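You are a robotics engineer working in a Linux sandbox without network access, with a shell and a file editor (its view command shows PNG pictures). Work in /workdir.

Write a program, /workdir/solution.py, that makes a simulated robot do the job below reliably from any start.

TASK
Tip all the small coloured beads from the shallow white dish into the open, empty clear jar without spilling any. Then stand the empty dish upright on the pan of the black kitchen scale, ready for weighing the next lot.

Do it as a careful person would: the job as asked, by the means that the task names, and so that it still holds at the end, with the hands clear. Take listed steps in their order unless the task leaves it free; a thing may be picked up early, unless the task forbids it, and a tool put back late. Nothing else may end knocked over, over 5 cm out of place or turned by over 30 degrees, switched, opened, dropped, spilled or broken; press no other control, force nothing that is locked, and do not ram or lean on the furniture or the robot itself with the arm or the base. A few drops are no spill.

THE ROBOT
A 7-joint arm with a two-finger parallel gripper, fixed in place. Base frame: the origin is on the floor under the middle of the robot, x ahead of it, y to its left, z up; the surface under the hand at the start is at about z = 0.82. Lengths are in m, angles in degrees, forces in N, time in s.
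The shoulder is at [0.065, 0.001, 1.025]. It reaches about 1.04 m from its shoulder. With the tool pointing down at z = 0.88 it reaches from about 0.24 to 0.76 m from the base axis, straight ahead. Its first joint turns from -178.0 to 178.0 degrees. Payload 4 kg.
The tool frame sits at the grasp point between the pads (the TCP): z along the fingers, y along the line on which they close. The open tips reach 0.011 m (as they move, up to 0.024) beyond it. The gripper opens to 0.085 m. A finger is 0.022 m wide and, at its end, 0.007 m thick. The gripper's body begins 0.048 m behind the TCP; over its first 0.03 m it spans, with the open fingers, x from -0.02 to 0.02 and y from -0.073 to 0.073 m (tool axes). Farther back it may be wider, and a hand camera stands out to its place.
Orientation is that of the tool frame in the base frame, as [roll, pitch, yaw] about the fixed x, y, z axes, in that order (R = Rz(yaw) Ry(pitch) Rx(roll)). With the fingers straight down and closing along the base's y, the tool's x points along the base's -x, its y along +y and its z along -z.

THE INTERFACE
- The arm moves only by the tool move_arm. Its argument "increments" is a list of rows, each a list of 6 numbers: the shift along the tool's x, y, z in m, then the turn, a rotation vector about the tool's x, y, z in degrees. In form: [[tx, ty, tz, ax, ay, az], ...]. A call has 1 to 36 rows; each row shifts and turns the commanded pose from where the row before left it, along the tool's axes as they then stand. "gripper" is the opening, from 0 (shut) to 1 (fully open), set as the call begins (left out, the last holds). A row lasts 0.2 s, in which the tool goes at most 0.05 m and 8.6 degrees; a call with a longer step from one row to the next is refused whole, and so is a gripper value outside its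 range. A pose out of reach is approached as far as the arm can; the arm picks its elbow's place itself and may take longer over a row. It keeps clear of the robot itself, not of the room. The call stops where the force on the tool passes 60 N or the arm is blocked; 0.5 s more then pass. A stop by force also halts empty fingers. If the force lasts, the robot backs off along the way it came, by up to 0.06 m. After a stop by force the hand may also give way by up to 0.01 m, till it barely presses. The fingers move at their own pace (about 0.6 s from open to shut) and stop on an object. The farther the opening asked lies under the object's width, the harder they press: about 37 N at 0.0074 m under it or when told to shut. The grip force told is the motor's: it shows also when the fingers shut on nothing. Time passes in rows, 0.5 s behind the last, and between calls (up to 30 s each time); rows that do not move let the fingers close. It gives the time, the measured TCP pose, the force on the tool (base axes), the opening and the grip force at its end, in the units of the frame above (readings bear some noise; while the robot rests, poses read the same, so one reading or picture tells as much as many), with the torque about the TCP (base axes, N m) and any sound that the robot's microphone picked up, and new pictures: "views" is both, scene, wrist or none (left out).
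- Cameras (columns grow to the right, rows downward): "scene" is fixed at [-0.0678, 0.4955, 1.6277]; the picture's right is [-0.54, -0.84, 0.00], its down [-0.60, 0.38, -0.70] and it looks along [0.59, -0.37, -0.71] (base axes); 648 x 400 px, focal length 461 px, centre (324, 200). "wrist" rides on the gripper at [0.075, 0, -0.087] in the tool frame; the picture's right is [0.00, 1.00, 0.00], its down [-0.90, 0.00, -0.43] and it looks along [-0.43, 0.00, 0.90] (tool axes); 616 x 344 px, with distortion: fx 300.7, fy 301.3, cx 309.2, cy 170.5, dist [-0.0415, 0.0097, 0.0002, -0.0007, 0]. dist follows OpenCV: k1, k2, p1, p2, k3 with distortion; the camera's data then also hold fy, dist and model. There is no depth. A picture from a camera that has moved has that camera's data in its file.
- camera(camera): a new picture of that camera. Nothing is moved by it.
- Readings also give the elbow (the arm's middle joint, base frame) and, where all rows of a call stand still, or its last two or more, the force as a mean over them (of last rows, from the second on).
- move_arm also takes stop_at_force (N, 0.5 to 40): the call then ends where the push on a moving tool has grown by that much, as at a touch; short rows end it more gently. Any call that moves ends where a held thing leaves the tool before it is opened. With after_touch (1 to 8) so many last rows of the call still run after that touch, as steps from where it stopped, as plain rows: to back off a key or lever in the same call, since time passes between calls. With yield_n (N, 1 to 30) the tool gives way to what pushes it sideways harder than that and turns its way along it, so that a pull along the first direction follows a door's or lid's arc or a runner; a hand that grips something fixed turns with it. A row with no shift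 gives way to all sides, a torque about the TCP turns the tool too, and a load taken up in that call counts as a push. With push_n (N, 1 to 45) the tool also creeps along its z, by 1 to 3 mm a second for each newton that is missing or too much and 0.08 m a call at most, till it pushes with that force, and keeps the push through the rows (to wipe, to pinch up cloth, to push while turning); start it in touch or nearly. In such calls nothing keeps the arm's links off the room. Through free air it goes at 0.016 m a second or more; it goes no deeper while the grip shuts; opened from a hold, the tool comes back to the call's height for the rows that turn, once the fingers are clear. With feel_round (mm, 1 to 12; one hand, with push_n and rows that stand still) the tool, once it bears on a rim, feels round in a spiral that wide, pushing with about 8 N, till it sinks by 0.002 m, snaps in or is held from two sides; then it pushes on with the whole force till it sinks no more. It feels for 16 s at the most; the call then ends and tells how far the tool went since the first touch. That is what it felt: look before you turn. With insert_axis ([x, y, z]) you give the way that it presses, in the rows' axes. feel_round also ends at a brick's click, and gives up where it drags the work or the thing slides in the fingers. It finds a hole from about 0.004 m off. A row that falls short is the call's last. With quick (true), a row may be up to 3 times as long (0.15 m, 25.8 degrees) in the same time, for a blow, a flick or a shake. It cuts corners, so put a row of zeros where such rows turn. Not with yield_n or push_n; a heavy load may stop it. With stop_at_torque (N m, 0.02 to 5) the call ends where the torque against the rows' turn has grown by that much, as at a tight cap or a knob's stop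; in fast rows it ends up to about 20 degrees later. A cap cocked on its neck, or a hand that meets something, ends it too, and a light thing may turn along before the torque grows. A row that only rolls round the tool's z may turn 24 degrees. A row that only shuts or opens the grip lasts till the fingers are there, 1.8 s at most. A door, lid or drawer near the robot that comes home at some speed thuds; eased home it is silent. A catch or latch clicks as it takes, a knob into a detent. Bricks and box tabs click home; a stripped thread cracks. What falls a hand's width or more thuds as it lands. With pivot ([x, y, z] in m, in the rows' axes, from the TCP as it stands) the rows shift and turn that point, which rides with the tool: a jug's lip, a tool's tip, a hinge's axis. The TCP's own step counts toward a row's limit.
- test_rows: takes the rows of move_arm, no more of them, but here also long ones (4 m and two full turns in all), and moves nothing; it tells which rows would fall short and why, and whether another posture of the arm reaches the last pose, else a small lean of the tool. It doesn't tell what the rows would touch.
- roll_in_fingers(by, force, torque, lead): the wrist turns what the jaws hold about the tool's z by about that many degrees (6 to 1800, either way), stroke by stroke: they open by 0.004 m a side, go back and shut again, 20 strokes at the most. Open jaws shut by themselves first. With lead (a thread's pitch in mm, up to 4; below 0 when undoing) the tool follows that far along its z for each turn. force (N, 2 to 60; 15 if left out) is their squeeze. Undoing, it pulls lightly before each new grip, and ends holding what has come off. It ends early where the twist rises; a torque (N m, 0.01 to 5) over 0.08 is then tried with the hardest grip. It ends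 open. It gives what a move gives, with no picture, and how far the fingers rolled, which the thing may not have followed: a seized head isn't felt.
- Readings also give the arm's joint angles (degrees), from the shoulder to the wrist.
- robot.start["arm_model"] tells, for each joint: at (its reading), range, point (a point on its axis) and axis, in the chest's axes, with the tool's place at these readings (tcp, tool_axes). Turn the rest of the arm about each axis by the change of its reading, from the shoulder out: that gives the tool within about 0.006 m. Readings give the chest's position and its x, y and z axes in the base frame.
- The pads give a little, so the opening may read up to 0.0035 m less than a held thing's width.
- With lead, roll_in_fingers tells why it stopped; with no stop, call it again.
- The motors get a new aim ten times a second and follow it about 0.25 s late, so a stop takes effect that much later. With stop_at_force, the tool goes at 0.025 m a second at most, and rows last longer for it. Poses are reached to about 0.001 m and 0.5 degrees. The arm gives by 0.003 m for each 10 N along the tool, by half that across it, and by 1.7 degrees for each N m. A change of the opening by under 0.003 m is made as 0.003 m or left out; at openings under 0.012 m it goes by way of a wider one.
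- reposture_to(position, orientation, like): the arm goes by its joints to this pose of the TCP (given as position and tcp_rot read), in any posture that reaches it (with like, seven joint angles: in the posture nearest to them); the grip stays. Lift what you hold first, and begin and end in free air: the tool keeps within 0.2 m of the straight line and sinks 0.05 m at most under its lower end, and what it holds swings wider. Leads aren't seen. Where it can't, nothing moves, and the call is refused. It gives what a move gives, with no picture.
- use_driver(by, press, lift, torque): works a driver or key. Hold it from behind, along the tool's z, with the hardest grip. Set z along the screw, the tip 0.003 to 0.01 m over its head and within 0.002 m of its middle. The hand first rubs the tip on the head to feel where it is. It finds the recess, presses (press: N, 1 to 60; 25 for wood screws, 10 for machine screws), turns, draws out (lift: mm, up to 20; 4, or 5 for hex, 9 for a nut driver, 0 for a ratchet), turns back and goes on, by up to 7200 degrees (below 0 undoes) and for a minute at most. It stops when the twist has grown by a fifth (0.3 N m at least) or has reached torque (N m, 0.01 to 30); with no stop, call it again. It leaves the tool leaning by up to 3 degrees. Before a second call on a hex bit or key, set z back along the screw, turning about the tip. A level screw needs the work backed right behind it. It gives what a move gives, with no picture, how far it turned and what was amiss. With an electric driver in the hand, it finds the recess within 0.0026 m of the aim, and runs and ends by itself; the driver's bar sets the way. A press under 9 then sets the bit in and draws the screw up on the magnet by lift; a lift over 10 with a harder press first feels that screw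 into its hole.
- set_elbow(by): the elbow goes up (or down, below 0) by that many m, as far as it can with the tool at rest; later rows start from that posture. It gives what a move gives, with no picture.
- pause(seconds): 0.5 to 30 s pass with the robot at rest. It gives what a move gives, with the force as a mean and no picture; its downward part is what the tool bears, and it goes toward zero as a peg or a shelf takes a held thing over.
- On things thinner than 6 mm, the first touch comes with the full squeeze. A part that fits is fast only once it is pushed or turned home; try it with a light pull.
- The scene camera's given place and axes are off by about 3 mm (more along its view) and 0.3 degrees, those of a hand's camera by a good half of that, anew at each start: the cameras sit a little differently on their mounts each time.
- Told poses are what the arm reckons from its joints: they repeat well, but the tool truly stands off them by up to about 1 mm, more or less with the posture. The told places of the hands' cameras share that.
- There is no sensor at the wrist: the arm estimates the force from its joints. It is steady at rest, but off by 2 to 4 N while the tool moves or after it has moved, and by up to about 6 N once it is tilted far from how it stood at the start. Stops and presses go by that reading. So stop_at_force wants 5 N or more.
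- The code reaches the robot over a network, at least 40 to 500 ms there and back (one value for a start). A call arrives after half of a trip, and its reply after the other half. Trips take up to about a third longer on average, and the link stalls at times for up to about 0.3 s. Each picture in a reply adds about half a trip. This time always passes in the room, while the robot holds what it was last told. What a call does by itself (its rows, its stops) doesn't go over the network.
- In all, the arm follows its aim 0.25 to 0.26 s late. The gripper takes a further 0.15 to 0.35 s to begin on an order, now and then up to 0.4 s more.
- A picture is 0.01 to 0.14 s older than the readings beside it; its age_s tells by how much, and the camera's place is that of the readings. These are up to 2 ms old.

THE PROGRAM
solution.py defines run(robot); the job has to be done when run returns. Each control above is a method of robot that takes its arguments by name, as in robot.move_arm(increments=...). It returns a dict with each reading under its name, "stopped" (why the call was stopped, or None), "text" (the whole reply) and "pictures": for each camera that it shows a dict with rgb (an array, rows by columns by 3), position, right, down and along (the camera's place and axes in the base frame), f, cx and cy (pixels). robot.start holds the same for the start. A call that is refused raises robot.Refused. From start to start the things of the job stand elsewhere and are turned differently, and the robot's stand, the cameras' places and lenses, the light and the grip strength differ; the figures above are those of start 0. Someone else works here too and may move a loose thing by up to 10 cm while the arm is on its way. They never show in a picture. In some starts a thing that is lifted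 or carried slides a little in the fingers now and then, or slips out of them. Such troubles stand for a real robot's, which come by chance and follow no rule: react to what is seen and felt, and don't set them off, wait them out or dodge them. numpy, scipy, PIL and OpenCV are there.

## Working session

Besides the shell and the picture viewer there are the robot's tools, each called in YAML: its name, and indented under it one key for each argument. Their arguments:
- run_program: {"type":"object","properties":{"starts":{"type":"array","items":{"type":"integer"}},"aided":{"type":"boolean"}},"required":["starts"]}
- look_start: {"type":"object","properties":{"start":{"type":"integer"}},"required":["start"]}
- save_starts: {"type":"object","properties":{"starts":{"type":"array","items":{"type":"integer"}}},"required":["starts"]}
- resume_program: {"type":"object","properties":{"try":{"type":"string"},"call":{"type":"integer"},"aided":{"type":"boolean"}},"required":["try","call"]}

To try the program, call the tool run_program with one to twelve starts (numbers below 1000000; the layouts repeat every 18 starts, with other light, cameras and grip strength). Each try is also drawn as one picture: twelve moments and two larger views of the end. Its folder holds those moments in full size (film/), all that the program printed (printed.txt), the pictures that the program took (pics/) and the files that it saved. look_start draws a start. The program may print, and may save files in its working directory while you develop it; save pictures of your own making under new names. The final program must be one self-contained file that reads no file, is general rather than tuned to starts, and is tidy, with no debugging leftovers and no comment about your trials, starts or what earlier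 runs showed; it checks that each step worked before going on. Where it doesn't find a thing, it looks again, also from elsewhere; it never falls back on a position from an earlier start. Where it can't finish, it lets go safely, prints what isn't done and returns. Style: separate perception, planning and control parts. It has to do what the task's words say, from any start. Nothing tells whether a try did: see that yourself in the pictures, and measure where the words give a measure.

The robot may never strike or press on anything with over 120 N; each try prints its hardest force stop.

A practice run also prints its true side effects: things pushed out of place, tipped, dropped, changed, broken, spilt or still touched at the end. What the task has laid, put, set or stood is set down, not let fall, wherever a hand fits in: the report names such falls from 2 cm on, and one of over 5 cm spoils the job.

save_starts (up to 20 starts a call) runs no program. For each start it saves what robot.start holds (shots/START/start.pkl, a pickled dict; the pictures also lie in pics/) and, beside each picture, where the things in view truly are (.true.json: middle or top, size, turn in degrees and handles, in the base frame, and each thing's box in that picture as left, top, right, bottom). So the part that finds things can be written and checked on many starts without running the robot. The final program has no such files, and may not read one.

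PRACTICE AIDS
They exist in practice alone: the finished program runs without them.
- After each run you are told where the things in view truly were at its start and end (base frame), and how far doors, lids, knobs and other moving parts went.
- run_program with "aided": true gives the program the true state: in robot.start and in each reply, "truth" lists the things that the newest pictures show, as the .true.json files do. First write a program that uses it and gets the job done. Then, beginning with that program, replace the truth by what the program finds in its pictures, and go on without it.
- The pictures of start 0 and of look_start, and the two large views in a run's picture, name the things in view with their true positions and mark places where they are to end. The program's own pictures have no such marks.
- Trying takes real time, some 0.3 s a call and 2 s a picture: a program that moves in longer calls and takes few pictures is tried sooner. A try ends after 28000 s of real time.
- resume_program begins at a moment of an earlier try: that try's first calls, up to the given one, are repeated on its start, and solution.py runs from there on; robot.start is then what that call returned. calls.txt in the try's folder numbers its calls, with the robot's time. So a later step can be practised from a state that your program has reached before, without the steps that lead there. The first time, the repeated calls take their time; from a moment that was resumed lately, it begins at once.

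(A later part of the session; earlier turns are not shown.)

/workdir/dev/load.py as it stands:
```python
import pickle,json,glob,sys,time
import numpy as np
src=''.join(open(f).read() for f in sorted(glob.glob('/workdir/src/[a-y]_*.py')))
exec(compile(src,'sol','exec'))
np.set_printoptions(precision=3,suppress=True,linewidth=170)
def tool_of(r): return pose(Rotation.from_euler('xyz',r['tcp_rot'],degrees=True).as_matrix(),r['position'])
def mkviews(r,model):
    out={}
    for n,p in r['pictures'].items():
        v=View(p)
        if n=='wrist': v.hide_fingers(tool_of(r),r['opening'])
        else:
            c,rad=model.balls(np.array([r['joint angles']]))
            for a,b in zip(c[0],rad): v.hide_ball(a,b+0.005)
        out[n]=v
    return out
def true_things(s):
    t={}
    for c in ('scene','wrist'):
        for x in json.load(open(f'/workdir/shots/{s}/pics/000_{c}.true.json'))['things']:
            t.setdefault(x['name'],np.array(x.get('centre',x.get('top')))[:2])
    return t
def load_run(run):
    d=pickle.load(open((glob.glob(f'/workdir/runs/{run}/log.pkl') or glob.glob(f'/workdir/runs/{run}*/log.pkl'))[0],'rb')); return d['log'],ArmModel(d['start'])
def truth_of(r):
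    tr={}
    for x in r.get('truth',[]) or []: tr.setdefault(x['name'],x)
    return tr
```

View /workdir/m.png

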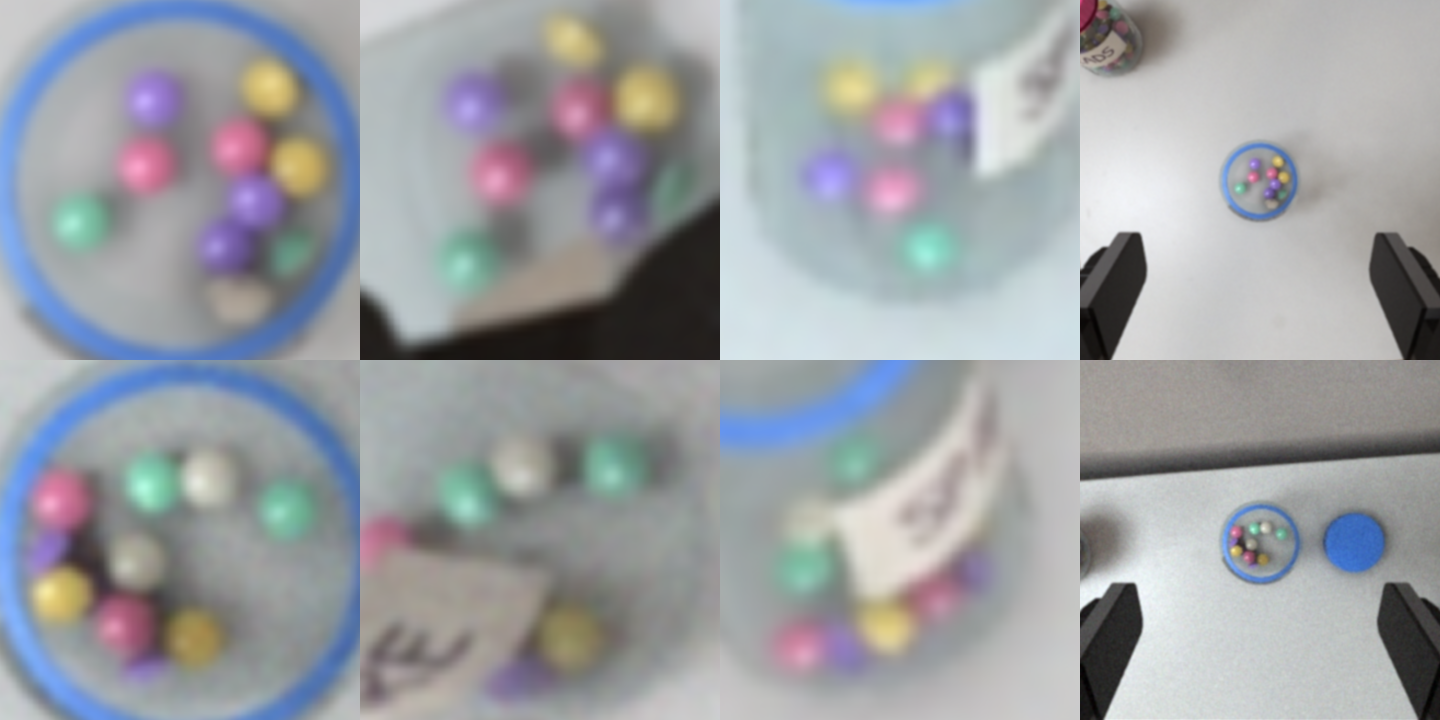

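```bash
cd /workdir && cmp solution.py dev/final_v3.py && wc -l solution.py && ls runs | tail -20 && ls runs/030_start736826 runs/030_start736826/pics runs/030_start736826/film && cat dev/zoomjar.py && cat dev/check.py
```

```text
1321 solution.py
028_start18011
028_start18014
029_start720012
029_start721213
029_start722414
029_start723615
029_start724816
029_start726017
029_start727218
029_start728419
029_start729620
030_start730821
030_start732022
030_start733223
030_start734424
030_start735625
030_start736826
030_start738027
030_start739228
030_start740429
runs/030_start736826:
calls.txt
film
film.png
pics
printed.txt
solution.py

runs/030_start736826/film:
00_0s.png
01_16s.png
02_26s.png
03_45s.png
04_60s.png
05_72s.png
06_82s.png
07_97s.png
08_104s.png
09_121s.png
10_139s.png
11_144s.png

runs/030_start736826/pics:
000_scene.json
000_scene.png
000_wrist.json
000_wrist.png
003_scene.json
003_scene.png
003_wrist.json
003_wrist.png
006_scene.json
006_scene.png
006_wrist.json
006_wrist.png
010_scene.json
010_scene.png
010_wrist.json
010_wrist.png
012_scene.json
012_scene.png
012_wrist.json
012_wrist.png
017_wrist.json
017_wrist.png
019_wrist.json
019_wrist.png
023_scene.json
023_scene.png
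023_wrist.json
023_wrist.png
025_scene.json
025_scene.png
025_wrist.json
025_wrist.png
027_scene.json
027_scene.png
027_wrist.json
027_wrist.png
030_scene.json
030_scene.png
030_wrist.json
030_wrist.png
032_scene.json
032_scene.png
032_wrist.json
032_wrist.png
034_scene.json
034_scene.png
034_wrist.json
034_wrist.png
036_scene.json
036_scene.png
036_wrist.json
036_wrist.png
038_scene.json
038_scene.png
038_wrist.json
038_wrist.png
040_scene.json
040_scene.png
040_wrist.json
040_wrist.png
042_scene.json
042_scene.png
042_wrist.json
042_wrist.png
045_scene.json
045_scene.png
045_wrist.json
045_wrist.png
048_scene.json
048_scene.png
048_wrist.json
048_wrist.png
052_scene.json
052_scene.png
052_wrist.json
052_wrist.png
056_scene.json
056_scene.png
056_wrist.json
056_wrist.png
058_scene.json
058_scene.png
058_wrist.json
058_wrist.png
068_scene.json
068_scene.png
068_wrist.json
068_wrist.png
071_scene.json
071_scene.png
071_wrist.json
071_wrist.png
exec(open('/workdir/dev/check.py').read().split('rows=[]')[0])
out=[]
for a in sys.argv[1:]:
    run='/workdir/runs/'+a; W=sorted(glob.glob(run+'/pics/*_wrist.png')); v=pic(W[-1]); j=find_jar(v,hit(v,0.04),0.1); c=at_height(j,0.008)
    S=[pic(f.replace('wrist','scene')) for f in W[-4:]]
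    side=np.mean([crop(s,c,0.036,360,1.8,0.8) for s in S[-3:]],0).astype(np.uint8)
    out.append(np.hstack([crop(v,c,0.034,360,1.5,0.9),crop(pic(W[-2]),c,0.04,360,1.5,0.9),side,crop(v,c,0.17,360,1.5,1.0)]))
cv2.imwrite('m.png',np.vstack(out))
exec(open('/workdir/dev/load.py').read())
# clean-build runs: last look into the jar (close, wide), side view of the jar, dish on the pan
import os
def pic(f):
    d=json.load(open(f[:-4]+'.json')); d['rgb']=cv2.imread(f)[...,::-1].copy(); return View(d)
def crop(v,c,half,H,sat=1.0,g0=0.6):
    p=v.project(c); k=half*v.focal[0]/np.linalg.norm(v.origin-c)
    g=np.linspace(-k,k,H).astype(np.float32); X,Y=np.meshgrid(g+np.float32(p[0]),g+np.float32(p[1]))
    im=cv2.remap(v.rgb[...,::-1].astype(np.float32),X,Y,cv2.INTER_CUBIC).clip(0.01); m=im.mean(2,keepdims=True)
    return np.clip(m**g0*(im/m)**sat*200,0,255).astype(np.uint8)
def hit(v,h): return (v.origin+v.axes[2]*(TABLE_Z+h-v.origin[2])/v.axes[2,2])[:2]
rows=[]; H=230
for run in [r for a in sys.argv[1:] for r in sorted(glob.glob(f'/workdir/runs/{a}'+'*'*('start' not in a)),key=lambda r:int(r.split('start')[1]))]:
    W=sorted(glob.glob(run+'/pics/*_wrist.png')); v=pic(W[-1]); u=pic(W[-2]); s=pic(W[-1].replace('wrist','scene'))
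    j=find_jar(v,hit(v,0.04),0.1); j=hit(v,0.04) if j is None else j; c=at_height(j,0.008); h=H//2
    im=np.hstack([crop(v,c,0.036,H,1.4),np.vstack([crop(u,c,0.04,h,1.4),crop(s,c,0.04,h,1.8)]),np.vstack([crop(v,c,0.15,h),crop(u,at_height(hit(u,0.04),0.04),0.13,h)])]).copy()
    cv2.putText(im,run.split('/')[-1].replace('start',''),(2,12),0,0.45,(0,0,255),1); rows.append(im)
    print(run.split('/')[-1],len(W),'pictures |',open(run+'/printed.txt').read().replace('\n',' ')[:400].replace('Done: emptying the dish into the jar. Done: standing the dish on the pan. Done: making sure that no bead lies beside the jar.','ALL DONE'))
while len(rows)%3: rows.append(np.zeros_like(rows[0]))
cv2.imwrite('/workdir/m.png',np.vstack([np.hstack(rows[k:k+3]) for k in range(0,len(rows),3)]))
```

```bash
cd /workdir && sed -n 1,460p solution.py
```

```text
"""Tip the beads from the dish into the open jar, then stand the dish on the scale.

The dish is pinched by its wall, tipped about its lip over the jar's mouth and
set down on the pan.  The mouth is hardly wider than the heap of beads, so the
dish is first turned where it stands if the heap would arrive crosswise.

Parts: geometry, perception, planning, control, the job.
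Lengths are in m and angles in degrees; poses are 4 x 4 matrices.
"""
from contextlib import suppress
from dataclasses import dataclass, field, replace

import cv2
import numpy as np
from scipy import ndimage
from scipy.optimize import least_squares
from scipy.spatial.transform import Rotation

# Sizes of the things. Heights count from the surface they stand on.
TABLE_Z = 0.82
DISH_RADIUS, DISH_HEIGHT = 0.0593, 0.040
DISH_PROFILE = ((0.0593, 0.0), (0.053, 0.020), (0.046, 0.031), (0.030, 0.040))  # radius, depth
WALL_LEAN = 21.5                     # of the dish's wall, from the dish's axis
BEAD_RADIUS = 0.0055
BEAD_BED = ((0.0, 0.031), (0.020, 0.031), (0.028, 0.029),   # radius and depth at which the beads' middles
            (0.040, 0.023), (0.048, 0.013), (0.053, 0.0))   # lie in the dish
JAR_RADIUS, JAR_HEIGHT = 0.032, 0.098
RING_RADIUS, RING_HEIGHT = 0.0253, 0.082   # the blue ring round the open jar's neck
LID_RADIUS, SHUT_JAR_HEIGHT = 0.027, 0.101
BOTTLE_RADIUS, BOTTLE_HEIGHT = 0.07, 0.27
SCALE_HALF, SCALE_HEIGHT = (0.110, 0.085), 0.018
PAN_OFFSET = 0.018                   # from the scale's middle, away from its display
WALL_GAP = 0.015                     # the skirting board keeps the table at least this far off the wall

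# The robot. Its stand bears two posts: place (x, y), radius, height over the table.
MAX_OPENING, LINK_RADIUS = 0.085, 0.056
ROBOT_COLUMN, ROBOT_MAST = ((0.06, 0.0), 0.08, 0.28), ((-0.05, 0.17), 0.035, 1.0)

# How the fingers sit on the dish's wall: the depth of the pads' lowest corner under the rim, their slant
# within the wall (it keeps the wrist up in the pour), their lean and twist across it, their shift outward.
GRIP_SLANT = 40.0
SEAT = np.array([0.026, GRIP_SLANT, WALL_LEAN, 0.0, 0.0])
SEAT_SPREAD = np.array([0.006, 10.0, 3.0, 3.0, 0.001])     # how far the true seat may lie from this one
SLIDE_SPREAD = np.array([0.003, 5.0, 2.0, 2.0, 0.0007])    # and how much one slide may change it

UP = np.array([0.0, 0.0, 1.0])


class Trouble(Exception):
    """A step of the job did not work."""


# ============================================================== geometry

def pose(rotation=np.eye(3), position=(0.0, 0.0, 0.0)):
    """Pose(s) from rotation matrices and positions; leading axes broadcast."""
    rotation, position = np.asarray(rotation, float), np.asarray(position, float)
    out = np.zeros(np.broadcast_shapes(rotation.shape[:-2], position.shape[:-1]) + (4, 4))
    out[..., :3, :3], out[..., :3, 3], out[..., 3, 3] = rotation, position, 1.0
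    return out


def shifted(frame, by):
    return pose(position=by) @ frame


def carried(frame, points):
    """Points given in a frame (or in each of several), in the frame's parent."""
    return np.asarray(points) @ np.swapaxes(frame[..., :3, :3], -1, -2) + frame[..., None, :3, 3]


def unit(vector):
    return vector / np.linalg.norm(vector, axis=-1, keepdims=True)


def wrapped(angle):
    return (angle + 180.0) % 360.0 - 180.0


def level(heading):
    """The horizontal unit vector(s) of that heading."""
    a = np.radians(heading)
    return np.stack([np.cos(a), np.sin(a), np.zeros_like(a)], -1)


def heading_of(vector):
    return np.degrees(np.arctan2(vector[..., 1], vector[..., 0]))


def at_height(place, height):
    """The point(s) that high over the table at the place's x and y."""
    return np.insert(np.asarray(place, float)[..., :2], 2, TABLE_Z + height, axis=-1)


def spokes(count):
    return level(np.arange(count) * 360.0 / count)


def gap_between(a, b):
    """Distance and angle between two poses."""
    cosine = (np.einsum('...ij,...ij', a[..., :3, :3], b[..., :3, :3]) - 1) / 2
    return (np.linalg.norm(a[..., :3, 3] - b[..., :3, 3], axis=-1),
            np.degrees(np.arccos(np.clip(cosine, -1, 1))))


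def blend(a, b, part):
    """The pose(s) that lie that part of the straight way from a to b."""
    a, b = np.broadcast_arrays(a, b)
    turn = Rotation.from_matrix(np.swapaxes(a[..., :3, :3], -1, -2) @ b[..., :3, :3]).as_rotvec()
    return pose(a[..., :3, :3] @ Rotation.from_rotvec(turn * part).as_matrix(),
                a[..., :3, 3] + part * (b[..., :3, 3] - a[..., :3, 3]))


def dish_frame(centre, heading, tilt=0.0):
    """The dish's frame: origin in the middle of the rim, x toward the pouring lip, z its axis."""
    heading, tilt = np.broadcast_arrays(np.asarray(heading, float), np.asarray(tilt, float))
    angles = np.stack([heading, tilt], -1).reshape(-1, 2)
    turn = Rotation.from_euler('ZY', angles, degrees=True).as_matrix()
    return pose(turn.reshape(heading.shape + (3, 3)), centre)


def dish_outline(count=16):
    """Points on the dish's outside, in its frame."""
    return np.concatenate([spokes(count) * radius - UP * depth for radius, depth in DISH_PROFILE])


def wall_grip(side, seat=SEAT):
    """The grip (the tool's pose in the dish's frame) on the wall at the dish's x axis.

    The fingers slant clockwise for side 1 and the other way for side -1.
    """
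    depth, slant, lean, twist, shift = np.moveaxis(seat, -1, 0)[..., None]
    slant, lean = np.radians(slant), np.radians(lean)
    out, ahead = level(side * twist[..., 0]), level(side * (twist[..., 0] - 90))
    down_wall = -out * np.sin(lean) - UP * np.cos(lean)
    z = down_wall * np.cos(slant) + ahead * np.sin(slant)
    x = ahead * np.cos(slant) - down_wall * np.sin(slant)
    corner = 0.024 * np.cos(slant) + 0.011 * np.sin(slant)
    position = level(0.0) * (DISH_RADIUS - 0.0025 + shift) + down_wall * (depth - corner) - 0.006 * ahead
    return pose(np.stack([x, np.cross(z, x), z], -1), position)


def side_of(grip):
    return np.sign(np.cross(grip[:3, 0], grip[:3, 3])[2])


class ArmModel:
    """Kinematics and rough shape of the arm, for many postures at once."""

    # Balls round the hand: x, y, z in the tool frame and radius.
    FINGERS = np.array([[0, 0, 0.008, 0.020], [0, 0.022, -0.022, 0.022], [0, -0.022, -0.022, 0.022]])
    HAND = np.array([[0, 0.040, -0.058, 0.032], [0, -0.040, -0.058, 0.032], [0, 0, -0.085, 0.045],
                     [0, 0, -0.125, 0.048], [-0.045, 0, -0.105, 0.032], [0.080, 0, -0.097, 0.026],
                     [0.052, 0.025, -0.152, 0.030], [0.052, -0.025, -0.152, 0.030],
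                     [0, 0, -0.170, 0.050], [0, 0, -0.215, 0.050], [0, 0, -0.260, 0.054], [0, 0, -0.310, 0.066]])

    def __init__(self, start):
        model, chest = start['arm_model'], pose(np.transpose(start['chest axes']), start['chest position'])
        self.zero, self.limits = np.array(model['at']), np.array(model['range'])
        self.points = carried(chest, model['point'])
        self.axes = unit(np.array(model['axis']) @ chest[:3, :3].T)
        tool = chest @ pose(np.transpose(model['tool_axes']), model['tcp'])
        self.tool = pose(Rotation.from_matrix(tool[:3, :3]).as_matrix(), tool[:3, 3])
        self.twists = np.zeros((7, 4, 4))
        for twist, axis, point in zip(self.twists, self.axes, self.points):
            twist[:3, :3], twist[:3, 3] = np.cross(np.eye(3), axis), np.cross(point, axis)

    def forward(self, joints):
        """Tool poses, and a point on and the axis of each joint, for rows of joint angles."""
        angles = np.radians(joints - self.zero)[..., None, None]
        links = np.eye(4) + np.sin(angles) * self.twists + (1 - np.cos(angles)) * (self.twists @ self.twists)
        for k in range(1, 7):
            links[:, k] = links[:, k - 1] @ links[:, k]
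        points = np.einsum('nkij,kj->nki', links[..., :3, :3], self.points) + links[..., :3, 3]
        return links[:, 6] @ self.tool, points, np.einsum('nkij,kj->nki', links[..., :3, :3], self.axes)

    def track(self, joints, target):
        """Joint angles for the target poses as the arm picks them: near, and away from the joints' ends."""
        lever, (low, high) = 0.3, self.limits.T
        for swerve in (6.0, 0.0):
            tool, points, axes = self.forward(joints)
            spin = np.cross(tool[:, :3, :3], target[..., :3, :3], axis=-2).sum(-1) / 2
            error = np.concatenate([target[..., :3, 3] - tool[:, :3, 3], lever * spin], -1)
            jacobian = np.concatenate([np.cross(axes, tool[:, None, :3, 3] - points), lever * axes], -1)
            inverse = jacobian @ np.linalg.inv(np.swapaxes(jacobian, 1, 2) @ jacobian + 0.015 ** 2 * np.eye(6))
            joints = joints + np.degrees(np.einsum('nij,nj->ni', inverse, error))
            wish = 5 * (np.clip(joints, low + 15, high - 15) - joints)
            free = wish - np.einsum('nij,nkj,nk->ni', inverse, jacobian, wish)
            free *= np.minimum(1, swerve / (np.linalg.norm(free, axis=1, keepdims=True) + 1e-9))
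            joints = np.clip(joints + free, low, high)
        return joints

    def balls(self, joints):
        """Centres and radii of balls that cover the fingers (first), hand, wrist and forearm."""
        tool, points, axes = self.forward(joints)
        hand = np.vstack([self.FINGERS, self.HAND])
        elbow, wrist = points[:, 3], points[:, 5]
        housing = [wrist + side * 0.022 * axes[:, 5] for side in (-1, 1)]
        forearm = [wrist + part * (elbow - wrist) for part in np.linspace(0.2, 1, 5)]
        centres = np.concatenate([carried(tool, hand[:, :3]), np.stack(housing + forearm, 1)], 1)
        return centres, np.r_[hand[:, 3], [0.052] * 2, [LINK_RADIUS] * 4, 0.075]

    def upper_arm(self, joints):
        """Points along the upper arm's axis."""
        points = self.forward(joints)[1]
        return points[:, 1:2] + np.linspace(0.2, 1, 9)[:, None] * (points[:, 3:4] - points[:, 1:2])


# ============================================================ perception

class View:
    """A picture, balanced so that the table is about white, with its camera."""

    def __init__(self, picture):
        rgb = cv2.GaussianBlur(picture['rgb'].astype(np.float32), (0, 0), 0.7)
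        grey = rgb.mean(2)
        low, high = np.percentile(grey, [70, 95])
        self.rgb = rgb / np.median(rgb[(grey >= low) & (grey <= high)], axis=0)
        self.grey = self.rgb.mean(2)
        self.clear = np.ones(grey.shape, np.float32)
        self.origin = np.array(picture['position'], float)
        self.axes = Rotation.from_matrix([picture['right'], picture['down'], picture['along']]).as_matrix()
        self.focal = np.array([picture['f'], picture.get('fy', picture['f'])])
        self.middle = np.array([picture['cx'], picture['cy']]) - 0.5
        self.dist = np.array(picture.get('dist', np.zeros(5)), float)

    def project(self, points):
        """Pixels of base-frame points; points behind the camera land far outside."""
        local = (np.asarray(points) - self.origin) @ self.axes.T
        flat = np.clip(local[..., :2] / np.maximum(local[..., 2:], 1e-4), -2.5, 2.5)
        x, y = flat[..., 0], flat[..., 1]
        k1, k2, p1, p2, k3 = self.dist
        r2 = x * x + y * y
        gain = 1 + r2 * (k1 + r2 * (k2 + r2 * k3))
        bent = np.stack([x * gain + 2 * p1 * x * y + p2 * (r2 + 2 * x * x),
                         y * gain + p1 * (r2 + 2 * y * y) + 2 * p2 * x * y], -1)
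        return bent * self.focal + self.middle

    def steepness(self, point):
        """The angle under the horizon at which the camera sees a point."""
        return np.degrees(np.arcsin(unit(self.origin - point)[2]))

    @staticmethod
    def read(image, pixels):
        """The image's values at the pixels; zero outside."""
        return ndimage.map_coordinates(image, [pixels[..., 1], pixels[..., 0]], order=1)

    def shows(self, pixels):
        return self.read(self.clear, pixels) > 0.99

    def hull(self, points):
        """Mask of the convex shape that the points span."""
        mask = np.zeros(self.grey.shape, np.uint8)
        cv2.fillConvexPoly(mask, cv2.convexHull(np.round(self.project(points)).astype(np.int32)), 1)
        return mask > 0

    def hide(self, points):
        self.clear[self.hull(points)] = 0

    def hide_ball(self, centre, radius):
        self.hide(centre + radius * spokes(12) @ self.axes)

    def hide_post(self, place, radius, height):
        self.hide(np.concatenate([at_height(place, z) + radius * spokes(24) for z in (0, height)]))

    def hide_fingers(self, tool, opening):
        tip = 0.025 - 0.013 * (opening / MAX_OPENING) ** 2
        for side in (-1, 1):
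            for half, corners in ((0.012, [(-0.001, 0), (0.009, 0), (-0.001, -0.045), (0.012, -0.045)]),
                                  (0.014, [(0.005, -0.014), (0.015, -0.020), (0.020, -0.050), (0.005, -0.050)]),
                                  (0.018, [(0.003, -0.040), (0.022, -0.038), (0.050, -0.085), (0.003, -0.085)])):
                self.hide(carried(tool, [[x, side * (opening / 2 + y), tip + z]
                                         for x in (-half, half) for y, z in corners]))

    def tint(self, weights):
        """A colour difference (weights of red, green, blue), freed of the brightness."""
        return self.rgb @ np.float32(weights) / (self.grey + 0.15)

    def blueness(self):
        """Positive for the ring's blue alone: zero for grey, teal and violet."""
        return 2.4 * np.maximum(np.minimum(self.tint((0, -1, 1)), self.tint((-1, 1, 0))), 0)


class Raster:
    """A square of points to search in a horizontal plane, and a margin round it; rows go with x, columns with y."""

    def __init__(self, centre, half, step, height, margin=0.0):
        self.step, count = step, round((half + margin) / step)
        ticks = np.arange(-count, count + 1) * step
        x, y = np.meshgrid(centre[0] + ticks, centre[1] + ticks, indexing='ij')
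        self.points = np.stack([x, y, np.full_like(x, TABLE_Z + height)], -1)
        within_reach = (np.hypot(x, y) > 0.28) & (np.hypot(x, y) < 1.0)
        self.searched = within_reach & np.outer(np.abs(ticks) <= half, np.abs(ticks) <= half)

    def sample(self, view, image):
        """The image as it lies on the plane, and where the view shows it."""
        pixels = view.project(self.points)
        return view.read(image, pixels), view.shows(pixels)

    def moved(self, array, by):
        """The array's values at that offset from each point."""
        i, j = np.round(np.asarray(by[:2]) / self.step)
        return cv2.warpAffine(np.asarray(array, np.float32), np.float32([[1, 0, -j], [0, 1, -i]]),
                              array.shape[::-1], flags=cv2.INTER_NEAREST)

    def best(self, score):
        """Place (x, y) and value of the highest score."""
        index = np.unravel_index(np.argmax(np.where(self.searched, score, -np.inf)), score.shape)
        return self.points[index][:2], float(score[index])


def tangents_and_normals(pixels):
    """Unit vectors along a closed curve in a picture, and outward from it."""
    along = unit(np.roll(pixels, -1, 0) - np.roll(pixels, 1, 0))
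    normals = along[:, ::-1] * [1, -1]
    return along, normals * np.sign(np.sum(normals * (pixels - pixels.mean(0))))


def trace_circle(view, centre, radius, reach, response):
    """Looks across a circle's picture for the peak of a response.

    Gives the spokes for which it found one, the peaks' pixels, the picture's
    outward normals there and the peaks' heights.
    """
    out = spokes(90)
    pixels = view.project(centre + out * radius)
    along, normals = tangents_and_normals(pixels)
    offsets = np.arange(-reach - 2, reach + 2.01, 0.25)
    across = pixels[:, None] + offsets[:, None] * normals[:, None]
    values = response(across, normals, along)
    peak = np.argmax(values[:, 8:-8], 1) + 8
    rows = np.arange(len(out))
    seen = view.shows(across).all(1)
    return out[seen], across[rows, peak][seen], normals[seen], values[rows, peak][seen]


def edge_response(view):
    """Response to a step in brightness, either way."""
    image = np.log(view.grey + 0.1)

    def response(across, normals, along):
        profile = np.mean([view.read(image, across + k * along[:, None]) for k in (-2, -1, 0, 1, 2)], 0)
        return np.abs(ndimage.gaussian_filter1d(profile, 2.5, axis=1, order=1, mode='nearest')) * 4
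    return response


def band_response(view, width):
    """Response to the middle of a blue band about that many pixels wide."""
    image = np.minimum(view.blueness(), 0.5)

    def response(across, normals, along):
        def blue(offset):
            profile = view.read(image, across + offset * normals[:, None])
            return ndimage.gaussian_filter1d(profile, 1.3 * width, axis=1, mode='nearest')
        return blue(0) - np.maximum(blue(-1.5 * width), blue(1.5 * width))
    return response


def fit_circle(view, centre, radius, spread, response, floor, reaches):
    """Fits a level circle to the picture. The spread tells how far its x, y, z and radius may be off.

    Gives its middle and the part of the whole circle that the picture bears out.
    """
    start = values = np.r_[centre, radius]
    for reach in reaches:
        out, pixels, normals, strength = trace_circle(view, values[:3], values[3], reach, response)
        weight = np.sqrt(np.clip(strength / floor - 1, 0, 1))
        if np.count_nonzero(weight) < 12:
            return values[:3], 0.0

        def misses(guess):
            return np.sum((view.project(guess[:3] + out * guess[3]) - pixels) * normals, 1)

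        values = least_squares(lambda guess: np.r_[weight * misses(guess), (guess - start) / spread],
                               values, loss='soft_l1', f_scale=0.7, x_scale=spread).x
    return values[:3], np.count_nonzero((weight > 0) & (np.abs(misses(values)) < 1.5)) / 90


def find_jar(view, near, half):
    """The open jar (x, y, and how much higher it seems than it should), by the blue ring round its neck, or None."""
    raster = Raster(near, half, 0.0015, RING_HEIGHT, margin=0.04)
    blue, shown = raster.sample(view, view.blueness())
    score, cover = np.zeros((2, *blue.shape), np.float32)
    for out in spokes(32):
        inside, on, outside = (raster.moved(blue, out * (RING_RADIUS + d)) for d in (-0.009, 0, 0.009))
        beside = np.maximum(inside, outside)
        counts = raster.moved(shown, out * RING_RADIUS) * (beside < 0.25) / 32
        score += counts * np.clip((on - beside) / 0.15, 0, 1)
        cover += counts
    centre, value = raster.best(score / np.maximum(cover, 0.6))
    if value < 0.55:
        return None
    width = 0.004 * view.focal[0] / np.linalg.norm(at_height(centre, RING_HEIGHT) - view.origin) + 0.5
    centre, support = fit_circle(view, at_height(centre, RING_HEIGHT), RING_RADIUS, (0.01, 0.01, 0.003, 0.00001),
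                                 band_response(view, width), 0.05, (4, 3))
    return centre - at_height((0, 0), RING_HEIGHT) if support > 0.3 else None


def find_dish(view, near, half, height=DISH_HEIGHT):
    """The upright dish (x, y), by its round rim at that height, or None."""
    raster = Raster(near, half, 0.002, height, margin=0.07)
    grey, shown = raster.sample(view, np.log(view.grey + 0.1))
    shown = ndimage.binary_erosion(shown, iterations=3)
    crisp = grey - ndimage.gaussian_filter(grey, 2.0)   # shadows have soft edges
    slope = [ndimage.gaussian_filter(crisp, 0.8, order=order) * shown for order in ((1, 0), (0, 1))]
    score, cover = np.zeros((2, *grey.shape), np.float32)
    for out in spokes(48):
        radial = np.abs(out[0] * slope[0] + out[1] * slope[1])
        round_about = np.abs(out[0] * slope[1] - out[1] * slope[0])
        edge = np.clip((radial - 2 * round_about) / 0.008, -0.5, 1) + 0.5 * np.minimum(radial, 0.3)
        score += raster.moved(edge, out * (DISH_RADIUS - 0.0005)) / 48
        cover += raster.moved(shown, out * (DISH_RADIUS - 0.0005)) / 48
    centre, value = raster.best(score / np.maximum(cover, 0.75))
    if value < 0.62:
        return None
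    centre, support = fit_circle(view, at_height(centre, height), DISH_RADIUS, (0.01, 0.01, 0.00001, 0.0005),
                                 edge_response(view), 0.008, (4, 3, 2))
    return centre[:2] if support > 0.3 else None


def find_seat(view, tool, side, last):
    """How the held dish sits between the pads, by its outline, or None if it is not seen there.

    Many seats are tried. The best lies on crisp edges, near the planned seat and, if it can, at the last one.
    """
    def outline(seat):
        dish = tool @ np.linalg.inv(wall_grip(side, seat))
        return view.project(carried(dish, spokes(120) * (DISH_RADIUS + 0.0004) + 0.001 * UP))

    random, seat, image = np.random.default_rng(0), last, np.log(view.grey + 0.1)
    offsets = np.arange(-40, 40.1, 0.5)
    for width in (1.0, 0.3):
        pixels = outline(seat)
        along, normals = tangents_and_normals(pixels)
        across = pixels[:, None] + offsets[:, None] * normals[:, None]
        profile = np.mean([view.read(image, across + k * along[:, None]) for k in range(-3, 4)], 0)
        sharp, soft = (ndimage.gaussian_filter1d(profile, sigma, order=1, mode='nearest') for sigma in (1.6, 6))
        edge = np.abs(ndimage.gaussian_filter1d(sharp - soft, 0.7, axis=0, mode='wrap'))
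        shown = ndimage.minimum_filter1d(view.shows(across), 13)
        used = shown[:, np.abs(offsets) < 10].any(1)
        evidence = (np.minimum(np.log1p((edge / (2 * np.median(edge[shown]) + 1e-9)) ** 2), 5) * shown)[used]
        slopes = np.sum((outline(seat + 0.1 * np.diag(SLIDE_SPREAD)) - pixels) * normals, 2)[:, used] / 0.1
        mean, spread = np.zeros(5), width * np.eye(5)
        for count in (30000, 4000, 4000, 2000):
            steps = np.vstack([np.zeros(5), mean + random.standard_normal((count, 5)) @ spread])
            cells = np.clip(np.round((steps @ slopes - offsets[0]) / 0.5).astype(int), 0, len(offsets) - 1)
            fit, seats = evidence[np.arange(len(evidence)), cells], seat + steps * SLIDE_SPREAD
            merit = (fit.sum(1) - 5 * np.sum(((seats - SEAT) / SEAT_SPREAD) ** 2, 1)
                     - 8 * np.log1p(2 * np.sum(((seats - last) / SLIDE_SPREAD) ** 2, 1)))
            best = np.argsort(-merit)[:40]
            mean, spread = steps[best[0]], 0.7 * np.linalg.cholesky(np.cov(steps[best].T) + 1e-4 * np.eye(5)).T
        seat = seats[best[0]]
    return seat if fit[best[0]].mean() > 1.5 else None


def regripped(grip, seat):
    """The grip for that seat, with the dish's frame turned as little as may be."""
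    before, now = np.linalg.inv(grip), np.linalg.inv(wall_grip(side_of(grip), seat))
    swing = Rotation.align_vectors([now[:3, 2]], [before[:3, 2]])[0].as_matrix()
    return np.linalg.inv(pose(swing @ before[:3, :3], now[:3, 3]))
```

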